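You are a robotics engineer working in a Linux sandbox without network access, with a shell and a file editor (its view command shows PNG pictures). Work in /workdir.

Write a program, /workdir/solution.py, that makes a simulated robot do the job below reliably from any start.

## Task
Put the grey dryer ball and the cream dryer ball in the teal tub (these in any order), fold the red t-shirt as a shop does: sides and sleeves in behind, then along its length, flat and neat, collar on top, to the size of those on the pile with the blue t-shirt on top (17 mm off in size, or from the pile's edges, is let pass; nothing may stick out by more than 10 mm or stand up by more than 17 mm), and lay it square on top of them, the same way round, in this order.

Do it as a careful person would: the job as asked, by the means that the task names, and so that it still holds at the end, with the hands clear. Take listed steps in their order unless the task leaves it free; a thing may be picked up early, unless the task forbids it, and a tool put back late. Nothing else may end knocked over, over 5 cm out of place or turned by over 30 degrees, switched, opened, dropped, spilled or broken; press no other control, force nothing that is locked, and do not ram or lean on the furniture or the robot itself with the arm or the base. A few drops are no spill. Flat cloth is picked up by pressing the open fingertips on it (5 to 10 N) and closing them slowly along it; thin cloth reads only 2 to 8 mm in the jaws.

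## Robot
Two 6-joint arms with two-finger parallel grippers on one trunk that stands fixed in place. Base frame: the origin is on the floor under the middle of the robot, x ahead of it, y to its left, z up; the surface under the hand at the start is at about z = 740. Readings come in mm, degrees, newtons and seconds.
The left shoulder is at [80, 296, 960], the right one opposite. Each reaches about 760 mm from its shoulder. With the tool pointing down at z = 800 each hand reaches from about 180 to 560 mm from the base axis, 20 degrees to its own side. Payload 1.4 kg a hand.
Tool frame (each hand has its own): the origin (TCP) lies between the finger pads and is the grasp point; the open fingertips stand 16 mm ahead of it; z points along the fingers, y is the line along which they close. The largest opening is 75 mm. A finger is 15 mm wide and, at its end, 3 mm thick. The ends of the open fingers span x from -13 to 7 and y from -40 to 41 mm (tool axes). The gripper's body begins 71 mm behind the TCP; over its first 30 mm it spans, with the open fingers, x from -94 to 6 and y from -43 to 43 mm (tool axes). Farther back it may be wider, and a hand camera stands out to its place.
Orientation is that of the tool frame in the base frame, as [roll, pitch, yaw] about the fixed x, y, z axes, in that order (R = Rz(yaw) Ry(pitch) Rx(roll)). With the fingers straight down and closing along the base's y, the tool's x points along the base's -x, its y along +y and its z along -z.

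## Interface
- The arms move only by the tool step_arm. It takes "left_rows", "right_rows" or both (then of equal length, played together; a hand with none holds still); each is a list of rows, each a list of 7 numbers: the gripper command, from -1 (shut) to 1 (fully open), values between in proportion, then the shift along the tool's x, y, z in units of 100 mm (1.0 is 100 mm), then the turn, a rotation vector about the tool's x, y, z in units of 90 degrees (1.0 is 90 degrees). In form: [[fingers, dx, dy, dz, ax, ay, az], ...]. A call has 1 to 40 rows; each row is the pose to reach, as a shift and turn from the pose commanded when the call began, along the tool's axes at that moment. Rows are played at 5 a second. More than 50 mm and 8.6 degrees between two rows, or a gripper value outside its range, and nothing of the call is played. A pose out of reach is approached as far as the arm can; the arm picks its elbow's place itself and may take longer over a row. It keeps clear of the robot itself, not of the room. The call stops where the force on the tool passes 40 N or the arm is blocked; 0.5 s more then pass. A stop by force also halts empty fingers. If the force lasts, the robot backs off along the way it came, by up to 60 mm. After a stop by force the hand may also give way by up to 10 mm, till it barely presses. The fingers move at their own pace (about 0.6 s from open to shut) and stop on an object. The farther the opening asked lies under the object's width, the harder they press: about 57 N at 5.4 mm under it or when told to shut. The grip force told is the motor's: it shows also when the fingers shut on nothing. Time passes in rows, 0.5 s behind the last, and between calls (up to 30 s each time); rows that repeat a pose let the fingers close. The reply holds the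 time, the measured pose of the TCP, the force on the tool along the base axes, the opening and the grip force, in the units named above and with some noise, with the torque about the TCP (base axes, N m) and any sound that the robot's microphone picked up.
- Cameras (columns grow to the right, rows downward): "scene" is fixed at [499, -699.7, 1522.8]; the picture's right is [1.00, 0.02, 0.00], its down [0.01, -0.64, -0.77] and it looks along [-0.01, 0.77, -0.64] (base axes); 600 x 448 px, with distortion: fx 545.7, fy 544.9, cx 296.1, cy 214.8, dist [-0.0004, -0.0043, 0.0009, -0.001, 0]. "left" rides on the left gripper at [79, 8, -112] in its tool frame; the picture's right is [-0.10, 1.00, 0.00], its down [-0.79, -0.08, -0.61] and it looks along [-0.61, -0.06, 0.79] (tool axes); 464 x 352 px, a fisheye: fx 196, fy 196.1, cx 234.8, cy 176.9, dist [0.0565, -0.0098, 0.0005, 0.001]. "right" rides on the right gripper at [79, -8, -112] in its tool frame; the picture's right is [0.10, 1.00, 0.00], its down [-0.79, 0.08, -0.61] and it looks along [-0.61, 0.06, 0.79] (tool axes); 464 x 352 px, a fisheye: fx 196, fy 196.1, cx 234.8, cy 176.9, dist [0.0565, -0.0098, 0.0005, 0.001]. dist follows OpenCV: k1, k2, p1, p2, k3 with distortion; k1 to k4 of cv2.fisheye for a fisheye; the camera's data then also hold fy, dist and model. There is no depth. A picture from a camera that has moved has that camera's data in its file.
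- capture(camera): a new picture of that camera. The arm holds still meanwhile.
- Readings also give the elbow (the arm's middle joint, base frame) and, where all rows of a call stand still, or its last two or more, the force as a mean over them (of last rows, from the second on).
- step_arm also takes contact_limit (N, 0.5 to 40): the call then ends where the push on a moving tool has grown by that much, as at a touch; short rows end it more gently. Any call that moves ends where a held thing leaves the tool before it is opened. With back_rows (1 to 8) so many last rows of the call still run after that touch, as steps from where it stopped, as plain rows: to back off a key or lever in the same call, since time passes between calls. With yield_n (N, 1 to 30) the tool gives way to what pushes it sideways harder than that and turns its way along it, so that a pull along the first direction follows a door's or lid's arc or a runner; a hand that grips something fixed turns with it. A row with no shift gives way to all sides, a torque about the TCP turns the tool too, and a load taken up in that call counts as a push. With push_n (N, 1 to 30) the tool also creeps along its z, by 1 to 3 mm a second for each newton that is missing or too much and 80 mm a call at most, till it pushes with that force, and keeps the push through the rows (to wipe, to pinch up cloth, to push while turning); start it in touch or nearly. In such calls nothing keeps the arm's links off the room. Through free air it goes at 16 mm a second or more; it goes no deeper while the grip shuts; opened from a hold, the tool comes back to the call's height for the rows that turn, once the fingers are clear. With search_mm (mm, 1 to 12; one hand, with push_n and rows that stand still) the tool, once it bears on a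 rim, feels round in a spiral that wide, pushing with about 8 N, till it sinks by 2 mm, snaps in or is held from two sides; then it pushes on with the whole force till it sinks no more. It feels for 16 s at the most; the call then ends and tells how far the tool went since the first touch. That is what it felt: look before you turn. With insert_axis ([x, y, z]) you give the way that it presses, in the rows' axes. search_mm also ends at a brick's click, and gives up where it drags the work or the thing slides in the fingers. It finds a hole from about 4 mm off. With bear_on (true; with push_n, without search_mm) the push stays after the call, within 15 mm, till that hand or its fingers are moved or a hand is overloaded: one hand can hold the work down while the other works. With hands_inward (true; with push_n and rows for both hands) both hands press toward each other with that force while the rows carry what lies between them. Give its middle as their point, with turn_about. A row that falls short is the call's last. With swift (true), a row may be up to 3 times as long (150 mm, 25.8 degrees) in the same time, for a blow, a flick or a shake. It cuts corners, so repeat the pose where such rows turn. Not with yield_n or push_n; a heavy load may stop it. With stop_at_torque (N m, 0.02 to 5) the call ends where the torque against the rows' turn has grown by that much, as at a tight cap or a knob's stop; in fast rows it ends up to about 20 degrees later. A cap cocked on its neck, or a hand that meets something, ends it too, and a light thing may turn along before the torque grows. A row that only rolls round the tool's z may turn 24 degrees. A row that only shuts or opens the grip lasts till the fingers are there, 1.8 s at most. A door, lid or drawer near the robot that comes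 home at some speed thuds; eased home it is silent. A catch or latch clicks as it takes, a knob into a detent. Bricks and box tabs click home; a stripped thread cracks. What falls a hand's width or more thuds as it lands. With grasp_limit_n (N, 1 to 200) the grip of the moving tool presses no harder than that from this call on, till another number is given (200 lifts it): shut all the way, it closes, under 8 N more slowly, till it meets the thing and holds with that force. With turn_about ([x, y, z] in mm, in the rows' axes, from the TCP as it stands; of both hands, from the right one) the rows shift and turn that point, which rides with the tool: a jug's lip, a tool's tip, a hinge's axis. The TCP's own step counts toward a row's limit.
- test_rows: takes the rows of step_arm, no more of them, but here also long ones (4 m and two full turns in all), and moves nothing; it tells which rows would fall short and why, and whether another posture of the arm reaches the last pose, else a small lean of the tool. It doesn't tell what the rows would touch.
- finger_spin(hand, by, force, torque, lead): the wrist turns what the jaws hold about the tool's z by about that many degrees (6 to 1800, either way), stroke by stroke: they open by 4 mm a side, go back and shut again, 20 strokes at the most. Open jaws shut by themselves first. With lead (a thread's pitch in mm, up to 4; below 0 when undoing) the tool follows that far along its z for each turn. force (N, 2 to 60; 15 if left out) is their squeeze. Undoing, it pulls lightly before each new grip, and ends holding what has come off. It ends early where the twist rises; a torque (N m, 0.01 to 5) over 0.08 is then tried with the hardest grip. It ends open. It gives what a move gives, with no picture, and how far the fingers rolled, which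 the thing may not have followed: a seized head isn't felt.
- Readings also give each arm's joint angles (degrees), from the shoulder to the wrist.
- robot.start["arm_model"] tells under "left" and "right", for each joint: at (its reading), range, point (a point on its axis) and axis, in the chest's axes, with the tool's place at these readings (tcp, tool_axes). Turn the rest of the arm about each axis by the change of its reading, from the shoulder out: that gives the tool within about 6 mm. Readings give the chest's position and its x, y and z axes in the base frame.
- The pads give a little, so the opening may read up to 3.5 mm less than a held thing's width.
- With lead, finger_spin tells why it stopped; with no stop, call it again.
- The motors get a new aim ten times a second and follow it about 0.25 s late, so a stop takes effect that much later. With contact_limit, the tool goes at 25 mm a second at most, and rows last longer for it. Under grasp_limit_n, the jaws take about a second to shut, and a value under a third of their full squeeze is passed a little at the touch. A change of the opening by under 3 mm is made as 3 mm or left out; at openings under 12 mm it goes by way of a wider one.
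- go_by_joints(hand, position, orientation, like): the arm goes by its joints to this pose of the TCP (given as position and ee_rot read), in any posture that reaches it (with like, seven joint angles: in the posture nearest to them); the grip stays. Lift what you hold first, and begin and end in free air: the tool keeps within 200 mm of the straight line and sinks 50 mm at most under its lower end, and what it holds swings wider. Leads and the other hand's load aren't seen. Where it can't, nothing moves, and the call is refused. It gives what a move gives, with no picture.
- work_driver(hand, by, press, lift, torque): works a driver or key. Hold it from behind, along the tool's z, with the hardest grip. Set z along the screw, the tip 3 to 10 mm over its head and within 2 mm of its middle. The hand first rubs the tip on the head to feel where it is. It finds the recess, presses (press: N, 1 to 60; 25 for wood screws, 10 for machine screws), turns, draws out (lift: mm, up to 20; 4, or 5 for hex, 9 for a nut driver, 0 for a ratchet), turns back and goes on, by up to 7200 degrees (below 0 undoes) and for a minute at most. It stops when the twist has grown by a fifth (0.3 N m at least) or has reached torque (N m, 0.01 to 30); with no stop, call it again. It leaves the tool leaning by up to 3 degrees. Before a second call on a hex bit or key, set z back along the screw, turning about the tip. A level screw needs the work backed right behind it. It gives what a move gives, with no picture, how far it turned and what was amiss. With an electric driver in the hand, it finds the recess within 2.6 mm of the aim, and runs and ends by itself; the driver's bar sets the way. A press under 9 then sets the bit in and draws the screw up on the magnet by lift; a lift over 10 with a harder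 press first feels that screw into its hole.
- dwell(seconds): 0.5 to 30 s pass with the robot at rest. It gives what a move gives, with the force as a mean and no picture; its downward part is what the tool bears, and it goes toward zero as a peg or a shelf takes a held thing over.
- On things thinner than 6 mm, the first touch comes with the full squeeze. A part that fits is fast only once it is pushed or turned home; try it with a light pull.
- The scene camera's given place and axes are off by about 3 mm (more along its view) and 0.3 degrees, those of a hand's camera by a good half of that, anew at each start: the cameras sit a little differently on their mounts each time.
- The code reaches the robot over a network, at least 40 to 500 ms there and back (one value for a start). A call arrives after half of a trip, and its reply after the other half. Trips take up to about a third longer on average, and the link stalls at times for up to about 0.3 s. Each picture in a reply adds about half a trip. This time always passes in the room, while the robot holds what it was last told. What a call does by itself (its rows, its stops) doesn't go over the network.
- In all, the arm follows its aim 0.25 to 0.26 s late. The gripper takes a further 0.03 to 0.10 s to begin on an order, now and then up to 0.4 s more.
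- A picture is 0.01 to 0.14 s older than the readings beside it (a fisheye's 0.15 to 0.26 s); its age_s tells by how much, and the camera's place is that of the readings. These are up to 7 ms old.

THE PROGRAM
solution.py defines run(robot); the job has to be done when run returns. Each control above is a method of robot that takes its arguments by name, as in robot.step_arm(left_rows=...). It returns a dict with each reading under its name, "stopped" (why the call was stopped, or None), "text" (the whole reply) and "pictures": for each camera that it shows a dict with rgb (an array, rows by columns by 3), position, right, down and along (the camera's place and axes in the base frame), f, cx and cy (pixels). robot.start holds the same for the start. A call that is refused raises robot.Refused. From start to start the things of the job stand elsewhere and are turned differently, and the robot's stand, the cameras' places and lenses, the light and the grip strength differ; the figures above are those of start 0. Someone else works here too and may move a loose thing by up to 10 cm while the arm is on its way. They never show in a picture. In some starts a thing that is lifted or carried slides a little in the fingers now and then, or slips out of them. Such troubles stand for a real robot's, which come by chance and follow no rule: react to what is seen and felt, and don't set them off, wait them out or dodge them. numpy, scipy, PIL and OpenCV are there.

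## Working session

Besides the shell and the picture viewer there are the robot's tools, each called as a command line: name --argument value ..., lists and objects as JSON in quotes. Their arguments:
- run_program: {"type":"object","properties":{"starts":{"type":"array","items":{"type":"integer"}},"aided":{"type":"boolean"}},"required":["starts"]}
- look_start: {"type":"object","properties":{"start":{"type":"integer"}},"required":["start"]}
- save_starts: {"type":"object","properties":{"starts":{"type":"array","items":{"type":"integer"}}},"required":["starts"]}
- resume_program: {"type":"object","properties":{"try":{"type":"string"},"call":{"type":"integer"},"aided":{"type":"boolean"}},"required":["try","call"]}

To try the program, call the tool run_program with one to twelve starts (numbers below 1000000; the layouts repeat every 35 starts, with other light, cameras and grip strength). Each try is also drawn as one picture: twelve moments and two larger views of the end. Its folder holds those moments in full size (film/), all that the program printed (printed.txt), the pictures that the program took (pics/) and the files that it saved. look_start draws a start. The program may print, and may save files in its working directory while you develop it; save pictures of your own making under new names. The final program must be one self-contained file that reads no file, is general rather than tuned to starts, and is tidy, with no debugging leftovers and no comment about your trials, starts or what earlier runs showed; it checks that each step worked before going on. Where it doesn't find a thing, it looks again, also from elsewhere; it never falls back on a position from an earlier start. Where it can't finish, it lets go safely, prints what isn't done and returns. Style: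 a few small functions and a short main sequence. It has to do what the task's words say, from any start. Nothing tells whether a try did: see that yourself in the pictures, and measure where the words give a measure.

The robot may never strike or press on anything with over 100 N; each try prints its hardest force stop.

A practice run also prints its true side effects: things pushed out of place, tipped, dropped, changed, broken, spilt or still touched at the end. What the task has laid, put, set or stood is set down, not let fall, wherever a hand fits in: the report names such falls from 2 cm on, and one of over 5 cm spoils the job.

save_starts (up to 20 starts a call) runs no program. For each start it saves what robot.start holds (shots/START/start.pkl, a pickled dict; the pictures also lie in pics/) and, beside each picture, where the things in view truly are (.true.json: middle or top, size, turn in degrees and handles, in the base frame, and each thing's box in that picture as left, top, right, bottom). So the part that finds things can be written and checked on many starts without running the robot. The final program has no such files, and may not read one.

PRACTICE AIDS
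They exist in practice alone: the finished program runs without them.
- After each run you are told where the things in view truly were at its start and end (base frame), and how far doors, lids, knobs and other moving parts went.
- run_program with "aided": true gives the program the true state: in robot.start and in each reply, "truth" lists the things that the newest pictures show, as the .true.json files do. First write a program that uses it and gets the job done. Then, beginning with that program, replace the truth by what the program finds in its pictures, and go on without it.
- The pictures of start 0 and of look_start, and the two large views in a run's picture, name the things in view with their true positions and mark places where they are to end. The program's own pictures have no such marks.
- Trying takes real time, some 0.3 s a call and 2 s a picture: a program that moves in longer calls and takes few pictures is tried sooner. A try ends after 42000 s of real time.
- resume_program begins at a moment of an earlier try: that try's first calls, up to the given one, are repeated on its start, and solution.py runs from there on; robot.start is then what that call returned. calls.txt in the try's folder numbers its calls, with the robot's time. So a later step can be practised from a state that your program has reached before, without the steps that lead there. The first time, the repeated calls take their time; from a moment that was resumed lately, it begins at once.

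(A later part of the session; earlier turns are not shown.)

View /workdir/v/a.png

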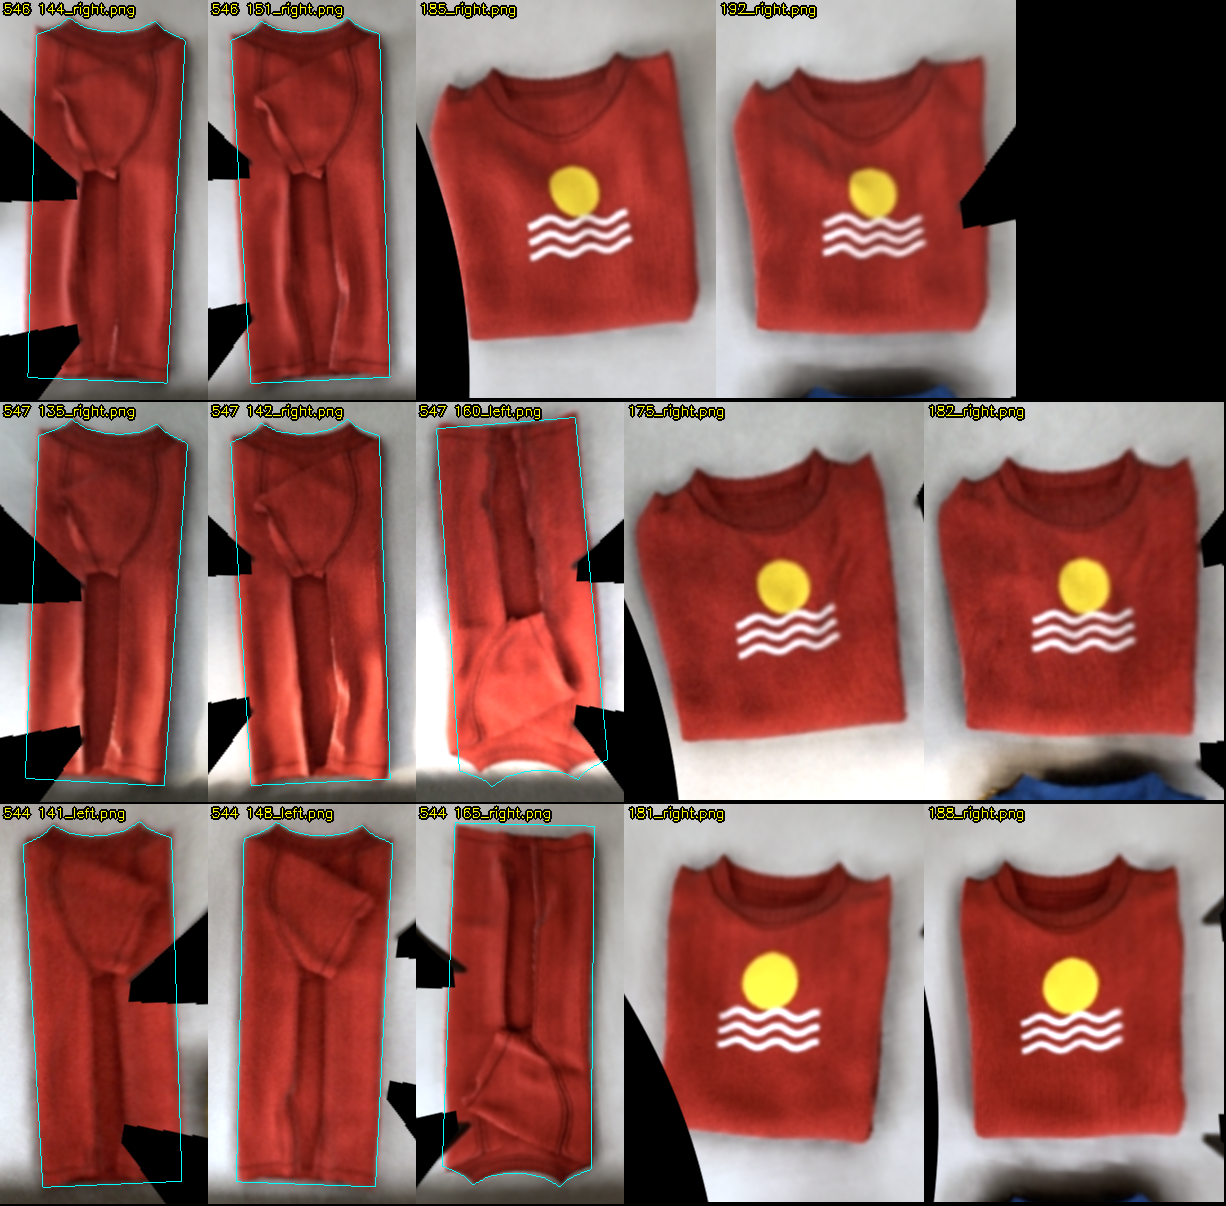

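```bash
cd /workdir; cat tmp/w1.py; echo -----; cat tmp/judge.py; echo -----; cat tmp/replay.py; echo ----; cat tmp/q1.py; ls runs | sed 's/_start.*//' | sort | uniq -c
```

```text
import sys; sys.path.insert(0,'/workdir/tmp')
from replay import *
ims=[]
for s in map(int,sys.argv[2].split(',')):
    P=replay(sys.argv[1],s); row=[]
    for p in P:
        if p['tip'][2]<900: continue
        e=G['border'](p,'red',(450,0),480,746)
        if len(e)<200: continue
        for yaw in (0,180):
            f,sup=G['best_fit'](e,G['outline'](1,-1),np.array([230 if yaw==0 else 670,0,yaw],float))
            if sup>800 and abs(f[2]-yaw)<20:
                u,w=G['local'](f,e).T
                prof=[(np.percentile(w[(abs(u-c)<12)&(w>0)],90) if ((abs(u-c)<12)&(w>40)).sum()>3 else np.nan, -np.percentile(w[(abs(u-c)<12)&(w<0)],10) if ((abs(u-c)<12)&(w<-40)).sum()>3 else np.nan) for c in (30,120,220,280,330,370,400)]
                print(s,p['name'],f.round(),sup,np.round(np.sum(prof,1)))
                row.append(top(p,G['place'](f,[225,0]),250,130,746,0.8,f"{s} {p['name']}",polys=[G['place'](f,G['outline'](1,-1)[:,:2])])); break
    pk=[p for p in P if p['camera']=='right' and 900<p['tip'][2]<940][-2:]
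    for p in pk:
        e=G['border'](p,'red',p['tip'],300,756); c=np.median(e[:,:2],0); f=G['find_packet'](p,np.array([c[0]-110,c[1],0]),756)
        if f: print('   packet',f[0].round(),f[1].round()); row.append(top(p,G['place'](f[0],[110,0]),166,125,756,1.2,p['name']))
    ims.append(np.hstack([np.pad(r,((0,400-len(r)),(0,0),(0,0))) if len(r)<400 else r[:400] for r in row[-5:]]))
sheet(ims,1)
-----
"""Measure a clean run's end from its own pictures: calibration replayed offline, compared with the true pile."""
import sys, glob, json, pickle; sys.path.insert(0,'/workdir/dev')
from vw import *
import tools
from scipy.spatial.transform import Rotation as Ro
from multiprocessing import Pool
np.set_printoptions(precision=0, suppress=True, linewidth=200)
run=sys.argv[1]
def one(s):
    start=tools.load(s)
    class Robot: pass
    rb=Robot(); rb.start=start; rig=G['Rig'](rb)
    def load(f):
        raw_=tools.pic(f); cam=f[:-4].split('_')[-1]; p=G['develop'](raw_); p['name']=f[-13:]; p['camera']=cam
        if cam=='scene': return p
        R0=Ro.from_euler('xyz',start[cam+'_ee_rot'],degrees=True).as_matrix(); p0=start['pictures'][cam]
        off=R0.T@(np.array(p0['position'])-start[cam+'_position']); M=np.array([p0['right'],p0['down'],p0['along']])@R0
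        R=Ro.from_matrix(p['axes'].T@M).as_matrix(); tip=p['position']-R@off+R@G['TIP']
        p['q']=G['solve'](cam,tip,R); G['hide_gripper'](p,tip,R,75,False); return p
    fs=sorted(glob.glob(f'/workdir/runs/{run}_start{s}/pics/*.png'))[3:]
    hands=[f for f in fs if 'scene' not in f]
    shots=[(rig.arm[p['camera']],p) for p in map(load,hands[:16])]
    T=tools.truth(s); oc=np.array(T['red t-shirt']['own_corners'])
    seen=G['find_flat_shirt'](load(fs[0]),load(fs[1])); true=np.array([*oc[:2,:2].mean(0),0])
    frame,cost=G['adjust'](rig,shots,true if seen is None else seen)
    arm=rig.arm['right']; cal=lambda f: (lambda p: arm.camera(p,arm.fix))(load(f))
    rights=[f for f in hands[16:] if 'right' in f]
    b=T.get('folded blue t-shirt',dict(centre=[327,-479],yaw=-89)); tp=np.array([*b['centre'][:2],b['yaw']+90.])
    # the pile as the same camera saw it from the same place, before the shirt was on it
    pile=None
    for f in rights[::-1]:
        p=cal(f)
        if p['position'][2]<1050: continue
        pile=G['find_shape'](p,'blue',G['mirrored'](G['PILE_HALF'],G['PILE_HALF']),776,tp,260)
        if pile is not None and np.linalg.norm((pile-tp)[:2])<25: before=p; break
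    p=cal(rights[-1]); found=G['find_packet'](p,G['shifted'](pile,-114),798)
    if found is None:
        return f"{s} NOT FOUND cal {cost:.0f} pile {pile} true {tp} {p['name']} at {p['position']}", raw(before,s=0.4), top(p,pile,150,130,798,1.25,f'{s}')
    f,size=found
    e=G['border'](p,'red',pile,260,798,dark=0.03); uw=G['local'](pile,e); lo,hi=np.percentile(uw,[0.3,99.7],axis=0)
    own=G['local'](G['shifted'](f,size[0]/2),e); l2,h2=np.percentile(own,[0.3,99.7],axis=0)
    line=f"{s} cal {cost:.0f} pile seen-true {pile-tp} | box {h2-l2} vs [229 189] | edges beyond pile: fold {-lo[0]-114.5:.0f} collar {hi[0]-114.5:.0f} right {-lo[1]-94.5:.0f} left {hi[1]-94.5:.0f} | turn {f[2]-pile[2]:.1f} | out of own oblong: fold {-l2[0]-size[0]/2:.0f} sides {-l2[1]-size[1]/2:.0f} {h2[1]-size[1]/2:.0f}"
    poly=[G['place'](pile,G['oblong'](229,189)[:,:2])]
    return line, np.hstack([top(before,pile,145,120,776,0.7,f'{s}',polys=poly)[:203], np.zeros((203,2,3),np.uint8)]), top(p,pile,150,130,798,1.25,f'{s}',polys=poly)
with Pool(6) as P: R=P.map(one,[int(s) for s in sys.argv[2].split(',')])
for r in R: print(r[0])
sheet([r[2] for r in R],4); sheet([r[1] for r in R],6,'/workdir/v/b.png')
-----
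"""Pictures of a clean run with the calibration replayed offline (cached)."""
import sys, os, glob, json, pickle; sys.path.insert(0,'/workdir/dev')
from vw import *
import tools
from scipy.spatial.transform import Rotation as Ro
def replay(run,s):
    start=tools.load(s)
    class Robot: pass
    rb=Robot(); rb.start=start; rig=G['Rig'](rb)
    def load(f):
        raw_=tools.pic(f); cam=f[:-4].split('_')[-1]; p=G['develop'](raw_); p['name']=os.path.basename(f); p['camera']=cam
        if cam=='scene': return p
        R0=Ro.from_euler('xyz',start[cam+'_ee_rot'],degrees=True).as_matrix(); p0=start['pictures'][cam]
        off=R0.T@(np.array(p0['position'])-start[cam+'_position']); M=np.array([p0['right'],p0['down'],p0['along']])@R0
        R=Ro.from_matrix(p['axes'].T@M).as_matrix(); tip=p['position']-R@off+R@G['TIP']
        p['q']=G['solve'](cam,tip,R); p['tip']=tip; G['hide_gripper'](p,tip,R,75,False); return p
    fs=sorted(glob.glob(f'/workdir/runs/{run}_start{s}/pics/*.png'))[3:]
    hands=[f for f in fs if 'scene' not in f]; cache=f'/workdir/tmp/fix_{run}_{s}.pkl'
    if not os.path.exists(cache):
        shots=[(rig.arm[p['camera']],p) for p in map(load,hands[:16])]
        oc=np.array(tools.truth(s)['red t-shirt']['own_corners'])
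        seen=G['find_flat_shirt'](load(fs[0]),load(fs[1]))
        G['adjust'](rig,shots,np.array([*oc[:2,:2].mean(0),0]) if seen is None else seen)
        pickle.dump({h:a.fix for h,a in rig.arm.items()},open(cache,'wb'))
    fix=pickle.load(open(cache,'rb'))
    return [rig.arm[p['camera']].camera(p,fix[p['camera']]) for p in map(load,hands[16:])]
----
import sys,re,glob,ast,numpy as np
vec=lambda s:np.array([float(v) for v in s.split()])
rows=[]
for d in sorted(sum((glob.glob(f'/workdir/runs/{r}_start*') for r in sys.argv[1:]),[])):
    try: L=open(d+'/log.txt').read()
    except: continue
    if '== square' not in L or 'SLIP' in L: continue
    end=L.find('== trial'); L=L if end<0 else L[:end]
    pk=lambda T:[(vec(a),vec(b),vec(c)) for a,b,c in re.findall(r'packet \[([^\]]*)\] \[([^\]]*)\] tips \[([^\]]*)\]',T)]
    t=pk(L[:L.find('== behind')])[-1]; f=pk(L)[-1]
    off=vec(re.findall(r'OFF \[([^\]]*)\]',L)[-1]); off0=vec(re.findall(r'OFF \[([^\]]*)\]',L[L.find('== draw'):])[0])
    tops=re.findall(r"'top_z': (\d+)",L)
    hem=vec(re.findall(r'hem \[([^\]]*)\]',L)[-1])
    lat=np.array([[np.cos(np.radians(hem[2])),np.sin(np.radians(hem[2]))],[-np.sin(np.radians(hem[2])),np.cos(np.radians(hem[2]))]])
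    ang=np.radians(t[0][2]); tip=t[0][:2]+t[1][0]*np.array([np.cos(ang),np.sin(ang)])
    print(d[-12:], 'table size',t[1],'out',(-t[2][2]-t[1][1]/2).round(0),(t[2][3]-t[1][1]/2).round(0),'dyaw',round(t[0][2]-hem[2]+180,1),'| pile size',f[1],'box',round(f[2][1]-f[2][0]),round(f[2][3]-f[2][2]),'out',(-f[2][2]-f[1][1]/2).round(0),(f[2][3]-f[1][1]/2).round(0),'off0',off0,'off',off,'top',tops[-1] if tops else '')
      1 003
      3 004
      2 005
      5 006
      6 007
      1 008
      1 009
     12 010
     12 011
     12 012
     12 013
     12 014
     12 015
     12 016
     12 017
      2 018
     12 019
     12 020
     12 021
     12 022
      1 023
      1 024
      1 025
     12 026
     12 027
     12 028
```

```bash
cd /workdir; cat src/0_dev.py src/1_var.py src/head.py src/a_geo.py src/b_see.py
```

```text
import time, pickle, sys
import numpy as np
np.set_printoptions(precision=1, suppress=True, linewidth=200)
LOG = open("log.txt", "w")
T0 = time.time()
STATE = dict(n=0, truth={}, tag="", clock=0)
def log(*a): print(*a, file=LOG, flush=True)
def trace(rig, reply, paths):
    STATE["clock"] = reply["clock"]
    tag = "/".join(sys._getframe(i).f_code.co_name for i in (3, 2))
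    extra = [l[:220] for l in reply["text"].split("\n") if not l.startswith(("clock", "left_", "right_", "chest", "stops so")) and "joints allow" not in l]
    if extra: log("  TEXT", tag, extra)
    for h in paths:
        a = rig.arm[h]; p, R = a.pose(a.q, a.fix)
        log(f"[{reply['clock']:.1f}|{time.time()-T0:.0f}] {tag} {h[0]} at {p} err {p - a.aim[0]} rot {angles(R @ a.aim[1].T)} F {a.force} w {a.width}")
def keep(rig, camera, picture, reply):
    STATE["n"] += 1
    STATE["truth"].update({t["name"]: t for t in reply.get("truth") or [] if "top" not in t})
    tag = sys._getframe(2).f_code.co_name
    if tag == "look_down": tag = sys._getframe(3).f_code.co_name
    log("  pic", STATE["n"], camera, tag, STATE["tag"])
    pickle.dump(dict(picture, rgb=np.clip(picture["rgb"] * 160, 0, 255).astype(np.uint8), camera=camera, tag=tag, stage=STATE["tag"], truth=dict(STATE["truth"])), open(f"p{STATE['n']:03d}.pkl", "wb"))
def stage(tag):
    STATE["tag"] = tag; log("==", tag, f"[{STATE['clock']:.1f}|{time.time()-T0:.0f}]")
def report(rig, look=True):
    if look: rig.look("scene")
    t = STATE["truth"].get("red t-shirt", {})
    log("TRUTH", STATE["tag"], {k: v for k, v in t.items() if k not in ("name", "box")})
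LAYOUTS = {0: [274, 79, 383, -317], 1: [175, 29, 288, -333], 2: [174, -20, 286, -370], 3: [274, 29, 385, -367], 4: [175, 29, 279, -367], 5: [174, 79, 287, -266], 6: [224, 29, 336, -343], 7: [224, 79, 334, -280], 8: [174, 29, 279, -341], 9: [224, 29, 338, -333], 10: [224, -20, 335, -366], 11: [174, -70, 280, -444], 12: [274, 29, 381, -299], 13: [174, -70, 293, -447], 14: [274, -120, 391, -489], 15: [274, -70, 390, -438], 16: [174, -20, 289, -389], 17: [224, -70, 336, -433], 18: [274, 29, 396, -331], 19: [174, 79, 288, -283], 20: [174, -20, 284, -393], 21: [224, -70, 335, -480], 22: [224, -70, 328, -426], 23: [174, -20, 283, -366], 24: [174, -20, 297, -371], 25: [224, 29, 338, -333], 26: [225, -20, 336, -424], 27: [224, -70, 333, -407], 28: [224, -20, 338, -383], 29: [174, -120, 287, -531], 30: [224, -70, 335, -468], 31: [274, -70, 388, -433], 32: [274, 29, 388, -341], 33: [274, -20, 384, -412], 34: [224, 79, 340, -261]}
BASE = dict(slip=None)
VARIANTS = {}
V = dict(BASE)
def choose(shirt, pile, rig):
    k = min(VARIANTS or [0], key=lambda k: np.linalg.norm(np.r_[shirt[:2], pile[:2]] + [0, 0, -2, 4] - LAYOUTS[k]))
    V.update(VARIANTS.get(k, {})); log("V", k, VARIANTS.get(k), V); log("FIX", {h: a.fix.round(3).tolist() for h, a in rig.arm.items()})
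    stage("balls")
def sabotage(rig, paths):
    """Stand in for a slip: play part of the way, let one hand lose its load, and report a stop."""
    who = sys._getframe(3).f_code.co_name
    for k, (what, role, at, skip) in enumerate(V["slip"] or []):
        hand = role if role in SIDE else HAND[STATE.get("side", 1) * (1 if role == "far" else -1)]
        if what != who or hand not in paths: continue
        if skip:
            V["slip"][k] = (what, role, at, skip - 1); continue
        V["slip"].pop(k); log("  SLIP", what, hand, at, "of", len(paths[hand]))
        rig.play({h: path[:at] for h, path in paths.items()})
        p, R, _ = rig.at(hand); wide = 62 if what == "carry_ball" else 22
        rig.play({hand: [(p, R, wide)] * 3 + [(p - R[:, 2] * 15 + 12 * UP, R, wide)] * 2 + [(p - R[:, 2] * 15 + 12 * UP, R, 0)] * 5})
        rig.look("scene"); report(rig, False)
        return True
    return False
"""Put two dryer balls in the tub, fold the red t-shirt as a shop does, and lay it square on the pile.

Lengths are in mm and angles in degrees. A frame is (x, y, yaw) of a thing on the table; a shirt's frame
lies at the middle of its hem and points to its collar.
"""
from contextlib import suppress

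import cv2
import numpy as np
from scipy.optimize import least_squares
from scipy.spatial import cKDTree
from scipy.spatial.transform import Rotation

SIDE = {"left": 1, "right": -1}
HAND = {1: "left", -1: "right"}
TABLE = 740.0
TRUNK = 156.0                            # x of the front of the trunk's plate, which stands out over the table
UP = np.array([0.0, 0.0, 1.0])
TIP = np.array([-3.0, 0.0, 16.0])        # middle of the fingertips in the tool frame
WRIST = np.array([44.0, 0.0, 166.3])     # the TCP seen from the wrist, in tool axes
CAMERA = np.array([90.0, 0.0, -138.0])   # a hand's camera seen from the fingertips, in tool axes
BALL = 25.5                              # radius of a dryer ball


class Trouble(Exception):
    """A step cannot be finished."""


# ---------------------------------------------------------------- geometry

def turn(axis, degrees):
    c, s = np.cos(np.radians(degrees)), np.sin(np.radians(degrees))
    return np.array({"x": [[1, 0, 0], [0, c, -s], [0, s, c]],
                     "y": [[c, 0, s], [0, 1, 0], [-s, 0, c]],
                     "z": [[c, -s, 0], [s, c, 0], [0, 0, 1]]}[axis])


def rotvec(v):
    return Rotation.from_rotvec(v, degrees=True).as_matrix()


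def angles(R):
    return Rotation.from_matrix(R).as_rotvec(degrees=True)


def unit(v):
    return v / (np.linalg.norm(v, axis=-1, keepdims=True) + 1e-9)


def heading(degrees):
    return turn("z", degrees)[:, 0]


def point(xy, z):
    xy = np.asarray(xy, float)[..., :2]
    return np.concatenate([xy, np.full(xy.shape[:-1] + (1,), z)], -1)


def place(frame, uw, z=TABLE):
    """Base coordinates of points given along and across a frame (x, y, yaw) on the table."""
    return point(np.asarray(uw, float) @ turn("z", frame[2])[:2, :2].T + frame[:2], z)


def local(frame, xy):
    """The inverse of place."""
    return (np.asarray(xy, float)[..., :2] - frame[:2]) @ turn("z", frame[2])[:2, :2]


def shifted(frame, u=0.0, w=0.0, yaw=0.0):
    return np.array([*place(frame, [u, w])[:2], frame[2] + yaw])


def gap(p, frame, size):
    """How far points lie outside an oblong; below zero inside it."""
    beyond = abs(local(frame, p)) - np.array(size) / 2
    return np.linalg.norm(np.maximum(beyond, 0), axis=-1) + np.minimum(beyond.max(-1), 0)


def attitude(yaw=0.0, lean=0.0, toward=None):
    """Fingers down with the camera behind as seen along yaw, then leant to point toward a bearing."""
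    toward = yaw if toward is None else toward
    return turn("z", toward) @ turn("y", -lean) @ turn("z", yaw - toward) @ np.diag([-1.0, 1.0, -1.0])


def bearing(hand, p):
    """The direction of a point as seen from a hand's shoulder."""
    return np.degrees(np.arctan2(p[1] - 300 * SIDE[hand], p[0] - 60))


def radius(hand, p):
    """The level distance of a point from a hand's shoulder."""
    return np.hypot(p[0] - 60, p[1] - 300 * SIDE[hand])


def chain(hand, q):
    """Fingertip place and attitude at these joint angles, and a point on and the direction of each joint's axis."""
    base = np.array([60.0, 300 * SIDE[hand], 960.0])
    R1 = turn("z", q[0])
    R2 = R1 @ turn("y", q[1])
    R3 = R2 @ turn("y", q[2] - 90)
    R4 = R3 @ turn("y", q[3])
    R = R4 @ turn("z", q[4]) @ turn("y", 90) @ turn("z", q[5])
    shoulder = base + R1 @ [20, 0, 0]
    elbow = shoulder + R2 @ [0, 0, 264]
    fore = elbow + R3 @ [245, 0, 60]
    wrist = fore + R4 @ [74, 0, 0]
    return (wrist + R @ (WRIST + TIP), R, np.array([base, shoulder, elbow, fore, wrist, wrist]),
            np.array([UP, R1[:, 1], R1[:, 1], R1[:, 1], R4[:, 2], R[:, 2]]))


def solve(hand, tip, R):
    """The joint angles for a fingertip pose."""
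    d = np.asarray(tip, float) - R @ (WRIST + TIP) - [60, 300 * SIDE[hand], 960]
    pan = np.degrees(np.arctan2(d[1], d[0]))
    M = turn("z", -pan) @ R
    dip = np.arctan2(-M[2, 2], M[0, 2])
    a, b = np.hypot(d[0], d[1]) - 20 - 74 * np.cos(dip), d[2] + 74 * np.sin(dip)
    bend = np.arccos(np.clip((a * a + b * b - 264 ** 2 - 252.24 ** 2) / (2 * 264 * 252.24), -1, 1))
    lift = np.degrees(np.arctan2(a, b) - np.arctan2(252.24 * np.sin(bend), 264 + 252.24 * np.cos(bend)))
    elbow = np.degrees(bend) + 13.76
    back = np.array([-np.sin(dip), 0, -np.cos(dip)])
    return np.array([pan, lift, elbow, np.degrees(dip) - lift - elbow + 90, np.degrees(np.arcsin(M[1, 2])),
                     np.degrees(np.arctan2(-M[:, 1] @ back, M[:, 0] @ back))])


def between(a, b, t):
    """The pose part of the way from one (place, attitude) to another."""
    return a[0] + (b[0] - a[0]) * t, a[1] @ rotvec(angles(a[1].T @ b[1]) * t)


def glide(start, tip=None, R=None, opening=None, step=40.0):
    """Even steps (fingertip place, attitude, opening) from one state of a hand to another."""
    end = (start[0] if tip is None else np.asarray(tip, float), start[1] if R is None else R,
           start[2] if opening is None else opening)
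    way, turning = np.linalg.norm(end[0] - start[0]), np.linalg.norm(angles(start[1].T @ end[1]))
    n = int(max(way / step, turning / 7.5, (way + 0.28 * turning) / 47)) + 1
    return [(*between(start, end, t), start[2] + (end[2] - start[2]) * t) for t in np.arange(1, n + 1) / n]


def swing(hand, start, tip, R, opening=None):
    """Like glide, but with the joints turning evenly."""
    q0, q1 = solve(hand, *start[:2]), solve(hand, tip, R)
    n = int(max(abs(q1 - q0).max() / 6, np.linalg.norm(tip - start[0]) / 40)) + 1
    return [(*chain(hand, q0 + (q1 - q0) * t)[:2], start[2] if opening is None else opening) for t in np.arange(1, n + 1) / n]


# ---------------------------------------------------------------- pictures

# Outlines of a finger and of the gripper's body in a hand's picture, in pixels from the fingertip.
FINGER = np.array([[6, -6], [-6, -6], [-54, 40], [-92, 86], [-70, 125], [16, 125]])
PALM = np.array([[-118, 88], [118, 88], [118, 150], [70, 220], [-70, 220], [-118, 150]])


def project(picture, points):
    """The pixels at which a picture shows points."""
    x, y, z = np.moveaxis((np.asarray(points, float) - picture["position"]) @ picture["axes"].T, -1, 0)
    k = picture["dist"]
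    if picture["model"] == "fisheye":
        r = np.hypot(x, y) + 1e-9
        t = np.arctan2(r, z)
        s = t * (1 + t * t * (k[0] + t * t * (k[1] + t * t * (k[2] + t * t * k[3])))) / r
        u, v = x * s, y * s
    else:
        x, y = x / z, y / z
        r2 = x * x + y * y
        s = 1 + r2 * (k[0] + r2 * (k[1] + r2 * k[4]))
        u = x * s + 2 * k[2] * x * y + k[3] * (r2 + 2 * x * x)
        v = y * s + 2 * k[3] * x * y + k[2] * (r2 + 2 * y * y)
    return np.stack([picture["cx"] + picture["f"] * u, picture["cy"] + picture["fy"] * v], -1)


def sample(picture, points):
    """The colours at a two-dimensional array of points; black outside the picture."""
    return cv2.remap(picture["rgb"], project(picture, points).astype(np.float32), None, cv2.INTER_LINEAR)


def lattice(centre, reach, step, z):
    ticks = np.arange(-reach, reach + step / 2, step)
    return point(np.stack(np.meshgrid(centre[0] + ticks, centre[1] + ticks, indexing="ij"), -1), z)


def develop(raw):
    """A picture with its colours scaled so that the bare table is white."""
    picture = dict(raw, position=np.array(raw["position"], float),
                   axes=np.array([raw["right"], raw["down"], raw["along"]], float),
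                   rgb=cv2.GaussianBlur(raw["rgb"].astype(np.float32), (0, 0), 0.6))
    seen = sample(picture, lattice((520, 0), 600, 12, TABLE)[25:75]).reshape(-1, 3)
    pale = seen[(seen.min(1) > 0.5 * seen.max(1)) & (seen.max(1) > 50) & (seen.max(1) < 250)]
    white = np.median(pale[pale.sum(1) >= np.percentile(pale.sum(1), 30)], 0) if len(pale) > 20 else np.full(3, 170)
    picture["rgb"] /= white.astype(np.float32)
    return picture


def hide_gripper(picture, tip, R, width, with_ball):
    """Paint a hand's own fingers, and a ball between them, black in its camera's picture."""
    scale = picture["f"] / 196
    middle, left, right = project(picture, [tip + R[:, 1] * width * s / 2 for s in (0, -1, 1)])
    shapes = [left + FINGER * scale, right + FINGER * [-scale, scale], middle + PALM * scale]
    for shape in shapes:
        cv2.fillPoly(picture["rgb"], [shape.astype(np.int32)], 0)
    if with_ball:
        cv2.circle(picture["rgb"], tuple(int(v) for v in project(picture, tip - R[:, 2] * 9)), int(46 * scale), 0, -1)


def tint(rgb, name):
    """Above zero where the colour is the named one; "pale" is grey, cream or white."""
    r, g, b = np.moveaxis(rgb, -1, 0)

    def over(x, y):
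        return (x - y) / (x + y + 0.06)

    if name == "red":
        return np.minimum(over(r, g) - 0.27, 0.45 - over(g, b))
    if name == "blue":
        return np.minimum(over(b, r) - 0.25, over(b, g) - 0.11)
    if name == "teal":
        return np.minimum(over(g, r) - 0.25, 0.11 - over(b, g))
    if name == "yellow":
        return np.minimum(over(g, b) - 0.3, 0.3 - over(r, g))
    return np.minimum.reduce([0.15 - abs(over(r, g)), 0.22 - abs(over(g, b)), g - 0.05])


def border(picture, colour, centre, reach, z, dark=0.17):
    """Points (x, y) and outward normals on the border of a coloured thing at height z, where nothing dark hides it."""
    step = max(1.0, reach / 220)
    grid = lattice(centre, reach, step, z)
    rgb = sample(picture, grid)
    mask = (tint(rgb, colour) > 0).astype(np.uint8)
    loops = [c for c in cv2.findContours(mask, cv2.RETR_EXTERNAL, cv2.CHAIN_APPROX_NONE)[0]
             if cv2.contourArea(c) * step ** 2 > 600]
    if not loops:
        return np.zeros((0, 4))
    cells = np.vstack(loops)[:, 0, ::-1]
    filled = cv2.GaussianBlur(cv2.drawContours(mask * 0, loops, -1, 1, -1).astype(np.float32), (0, 0), 2.5 / step)
    normals = -unit(np.stack(np.gradient(filled), -1)[tuple(cells.T)])
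    beyond = np.round(cells + normals * 6 / step).astype(int)
    clear = ((beyond >= 0) & (beyond < len(grid))).all(1)
    clear[clear] = rgb[tuple(beyond[clear].T)].max(1) > dark
    return np.hstack([grid[tuple(cells.T)][:, :2] + normals * step / 2, normals])[clear]


def rim(polygon):
    """Points and outward normals along a clockwise polygon."""
    sides = [(a, b, int(np.linalg.norm(b - a) / 2) + 1) for a, b in zip(polygon, np.roll(polygon, -1, 0))]
    return np.array([[*(a + (b - a) * (i + 0.5) / n), *unit(np.array([a[1] - b[1], b[0] - a[0]]))]
                     for a, b, n in sides for i in range(n)])


def oblong(length, width):
    return rim(np.array([[-1, -1], [-1, 1], [1, 1], [1, -1]]) * [length / 2, width / 2])


def mirrored(left, right):
    """The rim of a shape given by its two halves, each as if it lay on the left."""
    return rim(np.vstack([left, right[::-1] * [1, -1]]))


def local_border(frame, edge):
    return np.hstack([local(frame, edge), local([0, 0, frame[2]], edge[:, 2:])])


def pair(edge, model, frame, gate):
    """Which border points lie near a model's rim, and the rim points that they belong to."""
    weights = [1, 1, gate * 0.7, gate * 0.7]
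    distance, nearest = cKDTree(model * weights).query(local_border(frame, edge) * weights)
    return distance < gate, model[nearest[distance < gate]]


def fit(edge, model, frame, gates=(60, 40, 25, 14, 8), stiff=0.01):
    """The frame at which a model's rim lies best on a border, and how many of its millimetres are then borne out."""
    frame = np.array(frame, float)
    if len(edge) < 15:
        return frame, 0
    for gate in gates:
        near, partners = pair(edge, model, frame, gate)
        if near.sum() < 15:
            return frame, 0
        start = frame

        def misfit(f):
            gaps = ((local(f, edge[near]) - partners[:, :2]) * partners[:, 2:]).sum(1)
            return np.r_[gaps, (f - start) * [0.3, 0.3, 0.3 + stiff * len(gaps)]]

        frame = least_squares(misfit, frame, loss="soft_l1", f_scale=gate / 6, max_nfev=6).x
    return frame, 2 * len(np.unique(partners, axis=0))


def best_fit(edge, model, near):
    """Like fit, but also begun from the middle of the border, turned in several ways."""
    if len(edge) < 40:
        return near, 0
    middle, offset = np.percentile(edge[:, :2], [5, 95], axis=0).mean(0), (model.min(0) + model.max(0))[:2] / -2
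    starts = [near] + [shifted([*middle, near[2] + yaw], *offset) for yaw in (0, 45, 90, -45)]
    return max((fit(edge, model, start) for start in starts), key=lambda f: f[1])


def roundness(picture, centres, margin):
    """From 0 to 1: how well a dryer ball at each of the centres explains the picture."""
    along = centres - picture["position"]
    across = unit(np.cross(along, [1.0, 0.01, 0.0]))
    size = BALL / np.sqrt(1 - BALL ** 2 / (along ** 2).sum(1))[:, None, None]
    phase = np.radians(np.arange(0, 360, 15))[:, None]

    def ring(scale, ahead=0.0):
        spokes = np.cos(phase + ahead) * across[:, None] + np.sin(phase + ahead) * np.cross(unit(along), across)[:, None]
        return sample(picture, centres[:, None] + spokes * size * scale)

    def contrast(a, b):
        ratio = np.log((a + 0.06) / (b + 0.06))
        return ((ratio - 0.7 * ratio.mean(-1, keepdims=True)) ** 2).sum(-1)

    outer = ring(1 + margin)
    radial, sideways = contrast(ring(1 - margin), outer), contrast(ring(1, -margin), ring(1, margin))
    filled = (tint(np.hstack([ring(0.35), ring(0.7)]), "pale") > 0).mean(1)
    return filled * ((outer.max(-1) > 0.02) * (radial - sideways) / (radial + sideways + 0.001)).mean(1)


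def find_ball(picture, centre, reach, admit, least=0.58):
    """The centre of a dryer ball within reach of a place and where admit allows it, or None."""
    def scores(centre, reach, step, margin):
        grid = lattice(centre, reach, step, TABLE + BALL)
        centres = grid[(tint(sample(picture, grid), "pale") > 0) & (abs(grid[..., 0] - 500) < 310) & admit(grid)]
        parts = [roundness(picture, centres[i:i + 8000], margin) for i in range(0, len(centres), 8000)]
        return centres, np.concatenate(parts + [[]])

    centres, coarse = scores(centre, reach, 5, 0.18)
    ball = None
    for _ in range(6):
        if not len(centres):
            break
        p, best = centres[coarse.argmax()], coarse.max()
        others = np.linalg.norm(centres - p, axis=1) > 25
        centres, coarse = centres[others], coarse[others]
        for finer in ((6, 1.5, 0.12), (1.5, 0.5, 0.08)):
            near, fine = scores(p, *finer)
            p, best = near[fine.argmax()], max(best, fine.max())
        if best > least:
            ball, least = p, best
    log("  ball", ball, round(least, 2))  # dev
    return ball


def find_shape(picture, colour, model, z, near, reach):
    """The frame of a thing of this colour and rim within reach of a frame, or None."""
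    frame, support = best_fit(border(picture, colour, near, reach, z), model, near)
    log("  shape", colour, frame, support)  # dev
    return frame if support > 0.55 * len(model) else None


def find_packet(picture, frame, z):
    """The folded shirt's frame (at the middle of its fold, pointing to the open end) and its size; or None."""
    edge = border(picture, "red", place(frame, [110, 0]), 260, z, dark=0.03)
    if len(edge) < 200:
        return None
    v = np.array([*np.percentile(edge[:, :2], [5, 95], axis=0).mean(0), frame[2], 220, 188])
    for scale in (20, 4):
        v = least_squares(lambda v: gap(edge, v[:3], v[3:]), v, loss="soft_l1", f_scale=scale, max_nfev=30).x
    frame = shifted(v[:3], -v[3] / 2)
    log("  packet", frame, v[3:], "tips", np.percentile(local(frame, edge), [0.3, 99.7], axis=0).T.ravel())  # dev
    across = local_border(frame, edge)[:, 3]
    return (frame, v[3:]) if min((across > 0.8).sum(), (across < -0.8).sum()) > 25 else None
```

```bash
cd /workdir; cat dev/vw.py; cat tmp/s5.py; ls runs/027_start*/ | head -80 | tr '\n' ' '; grep -n "pic \|==" runs/027_start$(ls runs | grep 027 | head -1 | sed 's/.*start//')/log.txt | cut -c1-90 | tail -40; cat src/c_arm.py
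```

```text
"""Viewing of the pictures kept by a run."""
import sys, glob, pickle, re, numpy as np, cv2
sys.path.insert(0, '/workdir')
G = {}
for f in ('a_geo', 'b_see', 'c_arm', 'd_cal', 'e_ball', 'f_fold'): exec(open(f'/workdir/src/{f}.py').read(), G)
G['log'] = lambda *a: None
def pics(run):
    out = []
    for f in sorted(glob.glob(f'/workdir/runs/{run}/p[0-9]*.pkl')):
        p = pickle.load(open(f, 'rb')); p['n'] = int(f[-7:-4]); p['u8'] = p['rgb']; p['rgb'] = p['rgb'].astype(np.float32) / 160; out.append(p)
    return out
def pick(P, stage=None, tag=None, camera=None):
    return [p for p in P if (stage is None or p['stage'] == stage) and (tag is None or p['tag'] == tag) and (camera is None or p['camera'] == camera)]
def top(p, c, rx, ry, z, s=1.0, label='', marks=(), polys=()):
    xs = c[0] + rx - np.arange(int(2 * rx * s)) / s; ys = c[1] + ry - np.arange(int(2 * ry * s)) / s
    g = G['point'](np.stack(np.meshgrid(xs, ys, indexing='ij'), -1), z)
    im = np.clip(G['sample'](p, g) * 200, 0, 255).astype(np.uint8).copy()
    px = lambda m: (int(round((c[1] + ry - m[1]) * s)), int(round((c[0] + rx - m[0]) * s)))
    for m in marks: cv2.circle(im, px(m), 2, (0, 255, 0), -1)
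    for poly in polys: cv2.polylines(im, [np.array([px(m[:2]) for m in poly])], True, (0, 255, 255), 1)
    cv2.putText(im, label, (3, 13), 0, 0.45, (0, 0, 0), 3); cv2.putText(im, label, (3, 13), 0, 0.45, (255, 255, 0), 1)
    return im
def raw(p, label='', s=1.0, box=None):
    im = np.clip(p['rgb'] * 200, 0, 255).astype(np.uint8)
    if box: im = im[box[1]:box[3], box[0]:box[2]]
    im = cv2.resize(im, None, fx=s, fy=s, interpolation=cv2.INTER_CUBIC)
    cv2.putText(im, label, (3, 13), 0, 0.45, (0, 0, 0), 3); cv2.putText(im, label, (3, 13), 0, 0.45, (255, 255, 0), 1)
    return im
def sheet(ims, cols, name='/workdir/v/a.png'):
    h = max(i.shape[0] for i in ims); w = max(i.shape[1] for i in ims); rows = -(-len(ims) // cols)
    S = np.zeros((rows * (h + 2), cols * (w + 2), 3), np.uint8)
    for k, i in enumerate(ims): S[k // cols * (h + 2):, k % cols * (w + 2):][:i.shape[0], :i.shape[1]] = i
    cv2.imwrite(name, S[..., ::-1]); print(name, S.shape)
def shirt(p): return p['truth']['red t-shirt']
"""Per start (no truth): strip before the length fold, packet on the table, packet on the pile."""
import sys, re, numpy as np
sys.path.insert(0,'/workdir/dev')
from vw import *
run, starts = sys.argv[1], sys.argv[2].split(',')
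def vec(s): return np.array([float(v) for v in s.split()])
ims=[]
for s in starts:
    P = pics(f'{run}_start{s}'); row=[]; L = open(f'/workdir/runs/{run}_start{s}/log.txt').read()
    cl = [vec(m) for m in re.findall(r'cloth \[([^\]]*)\]', L)]; pk = [vec(m) for m in re.findall(r'packet \[([^\]]*)\]', L)]
    pile = [vec(m) for m in re.findall(r'PILE \[([^\]]*)\]', L)]
    c=[p for p in P if p['tag']=='find_shirt']
    if c: row.append(top(c[-1],G['place'](cl[-1],[225,0]),255,125,746,0.6,f"{s}"))
    c=list(zip([p for p in P if p['tag']=='measure_packet'], pk))
    for p, f in c[:1]+c[1:][-1:]:
        on = p['stage'] in ('draw', 'square'); polys = [G['place'](pile[-1], G['oblong'](229,189)[:, :2])] if on else []
        row.append(top(p,G['place'](f,[110,0]),153,135,800 if on else 758,1.0,f"{p['stage']}",polys=polys))
    if row: ims.append(np.hstack([r[:305] for r in row]))
sheet(ims,2)
runs/027_start455/: calls.txt film film.png log.txt p001.pkl p002.pkl p003.pkl p004.pkl p005.pkl p006.pkl p007.pkl p008.pkl p009.pkl p010.pkl p011.pkl p012.pkl p013.pkl p014.pkl p015.pkl p016.pkl p017.pkl p018.pkl p019.pkl p020.pkl p021.pkl p022.pkl p023.pkl p024.pkl p025.pkl p026.pkl p027.pkl p028.pkl p029.pkl p030.pkl p031.pkl p032.pkl p033.pkl p034.pkl p035.pkl p036.pkl p037.pkl p038.pkl p039.pkl p040.pkl p041.pkl p042.pkl p043.pkl p044.pkl p045.pkl p046.pkl p047.pkl p048.pkl p049.pkl p050.pkl p051.pkl p052.pkl p053.pkl p054.pkl p055.pkl p056.pkl p057.pkl p058.pkl p059.pkl p060.pkl p061.pkl p062.pkl pics printed.txt solution.py  runs/027_start458/: calls.txt film film.png log.txt p001.pkl p002.pkl p003.pkl p004.pkl 102:  pic 33 left locate balls
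104:  pic 34 left stow_balls balls
107:== flat [144.4|431]
109:  pic 35 left find_shirt flat
112:== side 1 [147.5|439]
119:  pic 36 left find_shirt side 1
125:  pic 37 right pinch side 1
127:  pic 38 left pinch side 1
138:  pic 39 right find_shirt side 1
143:== side 2 [194.2|914]
150:  pic 40 right find_shirt side 2
156:  pic 41 left pinch side 2
158:  pic 42 right pinch side 2
169:  pic 43 left find_shirt side 2
174:== centre [241.9|1378]
181:  pic 44 left find_shirt centre
184:== turn [260.9|1514]
201:  pic 45 right find_shirt turn
204:== length [319.0|2199]
208:  pic 46 left pinch length
210:  pic 47 right pinch length
226:  pic 48 right measure_packet length
229:== behind [357.6|2621]
231:  pic 49 right measure_packet behind
235:  pic 50 right locate behind
241:  pic 51 right measure_packet behind
245:  pic 52 right locate behind
249:== draw [378.4|2952]
251:  pic 53 right pinch draw
257:  pic 54 right draw_onto draw
262:  pic 55 right draw_onto draw
270:  pic 56 right measure_packet draw
274:== square [396.3|3489]
279:  pic 57 right square_up square
285:  pic 58 right square_up square
288:  pic 59 right measure_packet square
301:  pic 60 right measure_packet square
306:  pic 61 right lay_on_pile square
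308:== end [423.4|4122]
310:  pic 62 scene report end


# ---------------------------------------------------------------- arms

STIFFNESS = np.array([80, 80, 80, 10, 10, 10.0])    # of the joints, N m per radian
FRICTION = np.array([0.1, 0.5, 0.33, 0.3, 0, 0.3])  # degrees by which each joint trails its order
PARK = {hand: (np.array([270.0, 450 * side, 960]), attitude(25 * side)) for hand, side in SIDE.items()}


def sag(q):
    """Degrees by which the hand's weight bends the joints unseen."""
    return np.array([0, 0, 0, 0.8 * np.cos(np.radians(q[1] + q[2] + q[3] - 90)), 0, 0])


class Arm:
    """One arm's readings and its calibration: joint offsets, a shift, and its camera's shift and turn."""

    def __init__(self, hand, reply):
        self.hand, self.fix, self.slack, self.opening = hand, np.zeros(15), np.zeros(6), 75.0
        self.read(reply)
        self.settle()
        self.astray = False

    def read(self, reply):
        R = Rotation.from_euler("xyz", reply[self.hand + "_ee_rot"], degrees=True).as_matrix()
        self.reading = np.array(reply[self.hand + "_position"]) + R @ TIP, R
        self.q, self.width = solve(self.hand, *self.reading), reply[self.hand + "_width"]
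        self.joints = list(reply[self.hand + "_joint angles"])
        self.force = np.array(reply[self.hand + "_wrist_force"])  # dev

    def settle(self):
        """Take the place where the arm stands as its order and aim."""
        self.order, self.aim = chain(self.hand, self.q + FRICTION * self.slack)[:2], self.pose(self.q, self.fix)

    def pose(self, q, fix):
        """Where the fingertips truly are at these joint readings."""
        tip, R = chain(self.hand, q + fix[:6] + sag(q))[:2]
        return tip + fix[6:9], R

    def tip(self):
        return self.pose(self.q, self.fix)[0]

    def motors(self, tip, R):
        """The inverse of pose."""
        q = solve(self.hand, tip - self.fix[6:9], R) - self.fix[:6]
        return q - sag(q)

    def leeway(self, tip, R):
        """Degrees to the nearest end of a joint's safe range; below zero beyond it."""
        q = self.motors(tip, R)
        return min(q[2] - 35, 172 - q[2], 85 - abs(q[3]), 85 - abs(q[4]), 115 - abs(q[5]))

    def reaches(self, tip, R, spare=0):
        return self.leeway(tip, R) >= spare

    def clears_trunk(self, tip, R):
        """Whether the camera stays off the trunk's plate while the fingertips press down."""
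        tip, R = chain(self.hand, self.motors(tip - 20 * UP, R))[:2]
        x, _, z = tip + R @ CAMERA
        return np.hypot(max(x - TRUNK, 0), max(z - 855, 0)) > 34

    def reaching(self, p, yaw=None, toward=None, least=0, spare=4):
        """The most upright attitude in which the fingertips reach a point, leant by least where the trunk allows."""
        leans = [*range(least, 58, 2), *range(least - 2, -1, -2)]
        choices = [attitude(bearing(self.hand, p) if yaw is None else yaw, lean, toward) for lean in leans]
        return max(choices, key=lambda R: min(self.leeway(p, R), spare) - 20 * (not self.clears_trunk(p, R)))

    def upright(self, p, yaw, near, spare=4):
        """Like reaching, but leant to point at the trunk where the point is nearer to it than x = near."""
        return attitude(yaw, max(0.6 * (p[0] - near), -30), 0) if p[0] < near else self.reaching(p, yaw, spare=spare)

    def reachable(self, p, R):
        """A pose near to the given one, at its height, that is clear of the trunk and within the joints' ranges."""
        p = np.array([max(p[0], min(270, p[0] + p[2] - 790)), p[1], p[2]])
        for _ in range(60):
            if self.motors(p, R)[2] < 48:
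                p = p - 6 * heading(bearing(self.hand, p))
        limit = np.array([180, 180, 180, 83, 80, 108])
        return self.pose(np.clip(self.motors(p, R), -limit, limit), self.fix)

    def camera(self, picture, fix):
        """A picture of this hand's camera with the camera's calibrated place."""
        (tip, R), (tip0, R0) = self.pose(picture["q"], fix), chain(self.hand, picture["q"])[:2]
        return dict(picture, position=tip + R @ (R0.T @ (picture["position"] - tip0) + fix[9:12]),
                    axes=picture["axes"] @ (R @ rotvec(fix[12:15]) @ R0.T).T)

    def orders(self, path):
        """What to order so that the fingertips follow a path and push with the forces that it names."""
        last, orders = self.motors(*self.aim), [(*self.order, self.opening)]
        for tip, R, opening, *force in path:
            q = self.motors(tip, R)
            if not self.reaches(tip, R, -5): log("  OUT OF RANGE", self.hand, tip, q)  # dev
            self.slack, last = np.clip(self.slack + (q - last) / 0.3, -1, 1), q
            if force:
                tip, _, points, axes = chain(self.hand, q)
                q = q + np.degrees(np.cross(axes, tip - points) @ force[0] / 1000 / STIFFNESS)
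            orders.append((*chain(self.hand, q + FRICTION * self.slack)[:2], opening))
        return orders

    def rows(self, orders):
        """Orders as rows for step_arm."""
        p0, R0 = self.order
        return [[float(np.clip(opening / 37.5 - 1, -1, 1)), *map(float, R0.T @ (p - R @ TIP - p0 + R0 @ TIP) / 100),
                 *map(float, angles(R0.T @ R) / 90)] for p, R, opening in orders]


def row_count(a, b):
    """How many rows the step between two orders takes."""
    return int(max(np.linalg.norm(b[0] - b[1] @ TIP - a[0] + a[1] @ TIP) / 49.5,
                   np.linalg.norm(angles(a[1].T @ b[1])) / 8.3)) + 1


class Rig:
    """Both arms, moved along paths of (fingertip place, attitude, opening[, force])."""

    def __init__(self, robot):
        self.robot = robot
        self.arm = {hand: Arm(hand, robot.start) for hand in SIDE}

    def at(self, hand):
        return (*self.arm[hand].aim, self.arm[hand].opening)

    def play(self, paths, **options):
        """Play the hands' paths together; False if that was stopped or fell short."""
        if sys._getframe(1).f_code.co_name == "carry" and sabotage(self, paths): return False  # dev
        n = max(map(len, paths.values()))
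        coarse = {hand: self.arm[hand].orders(path + path[-1:] * (n - len(path))) for hand, path in paths.items()}
        parts = [max(row_count(v[i], v[i + 1]) for v in coarse.values()) for i in range(n)]
        fine = {hand: [(*between(v[i], v[i + 1], (k + 1) / parts[i]), v[i + 1][2]) for i in range(n) for k in range(parts[i])]
                for hand, v in coarse.items()}
        for i in range(0, sum(parts), 40):
            reply = self.robot.step_arm(**{hand + "_rows": self.arm[hand].rows(v[i:i + 40]) for hand, v in fine.items()}, **options)
            for arm in self.arm.values():
                arm.read(reply)
            for hand, v in fine.items():
                *self.arm[hand].order, self.arm[hand].opening = v[i:i + 40][-1]
                self.arm[hand].aim = paths[hand][-1][:2]
            trace(self, reply, paths)  # dev
            if reply["stopped"] or "short by" in reply["text"]:
                for hand in paths:
                    self.arm[hand].slack *= not reply["stopped"]     # a stop makes the reading the order
                    self.arm[hand].settle()
                    self.arm[hand].astray = True
                return False
        return True

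    def passed(self, paths):
        """How many steps of their paths the hands have made."""
        return 1 + int(np.argmin([sum(np.linalg.norm(path[:i + 1][-1][0] - self.arm[hand].tip()) for hand, path in paths.items())
                                  for i in range(max(map(len, paths.values())))]))

    def carry(self, paths, least):
        """Play paths, going on after a stop; False once jaws have closed to less than least."""
        for _ in range(3):
            arrived = self.play(paths)
            if min(self.arm[hand].width for hand in paths) < least:
                return False
            if arrived:
                break
            paths = {hand: path[self.passed(paths):] or path[-1:] for hand, path in paths.items()}
        return True

    def go(self, hand, tip=None, R=None, opening=None, step=40.0, **options):
        return self.play({hand: glide(self.at(hand), tip, R, opening, step)}, **options)

    def travel(self, hand, tip, R, opening=None, height=835):
        """Bring a hand to a pose in free air by a way above all that stands on the table."""
        arm = self.arm[hand]
        for _ in range(3):
            path = [self.at(hand)]
            if np.linalg.norm((tip - path[0][0])[:2]) > 40 or np.linalg.norm(angles(R.T @ path[0][1])) > 40:
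                if path[0][0][2] < height - 10:
                    path += glide(path[-1], *arm.reachable(point(path[0][0], height), path[0][1]))
                path += swing(hand, path[-1], *arm.reachable(point(tip, max(tip[2], height)), R), opening)
            if self.play({hand: path[1:] + glide(path[-1], tip, R, opening)}):
                return self.reorder(arm)

    def reorder(self, arm):
        """After a stop the pose that the rows count from is only roughly known: order it anew, in free air."""
        if arm.astray:
            tip, R = arm.order
            with suppress(self.robot.Refused):
                arm.read(self.robot.go_by_joints(hand=arm.hand, position=(tip - R @ TIP).tolist(), like=arm.joints,
                                                 orientation=Rotation.from_matrix(R).as_euler("xyz", degrees=True).tolist()))
                arm.astray = False
                log("  reordered", arm.hand, arm.tip() - arm.aim[0])  # dev

    def park(self, *hands):
        for hand in hands:
            if np.linalg.norm(self.at(hand)[0] - PARK[hand][0]) > 20:
                self.travel(hand, *PARK[hand])

    def gather(self, goals, opening):
        """Bring hands to their poses one after the other."""
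        self.park(*list(goals)[1:])
        for hand, (tip, R) in goals.items():
            self.travel(hand, tip, R, opening)

    def look(self, camera, calibrated=True):
        """A new picture; a hand's has its gripper painted out."""
        reply = self.robot.capture(camera=camera)
        picture = develop(reply["pictures"][camera])
        if camera in SIDE:
            arm = self.arm[camera]
            picture["q"] = arm.q
            picture["whole"] = np.clip(picture["rgb"] * 160, 0, 255).astype(np.uint8)  # dev
            hide_gripper(picture, *arm.reading, arm.width, arm.width > arm.opening + 30)
            if calibrated:
                picture = arm.camera(picture, arm.fix)
        keep(self, camera, picture, reply)  # dev
        return picture

    def look_down(self, centre, hand=None, yaw=None, z=930):
        """A picture from above a place, taken by the nearer hand."""
        hand = hand or nearer(centre)
        self.park(HAND[-SIDE[hand]])
        self.travel(hand, *self.arm[hand].reachable(point(centre, z), attitude(bearing(hand, centre) if yaw is None else yaw)), 75)
        return self.look(hand)


def nearer(p):
    return "left" if p[1] > 0 else "right"
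```

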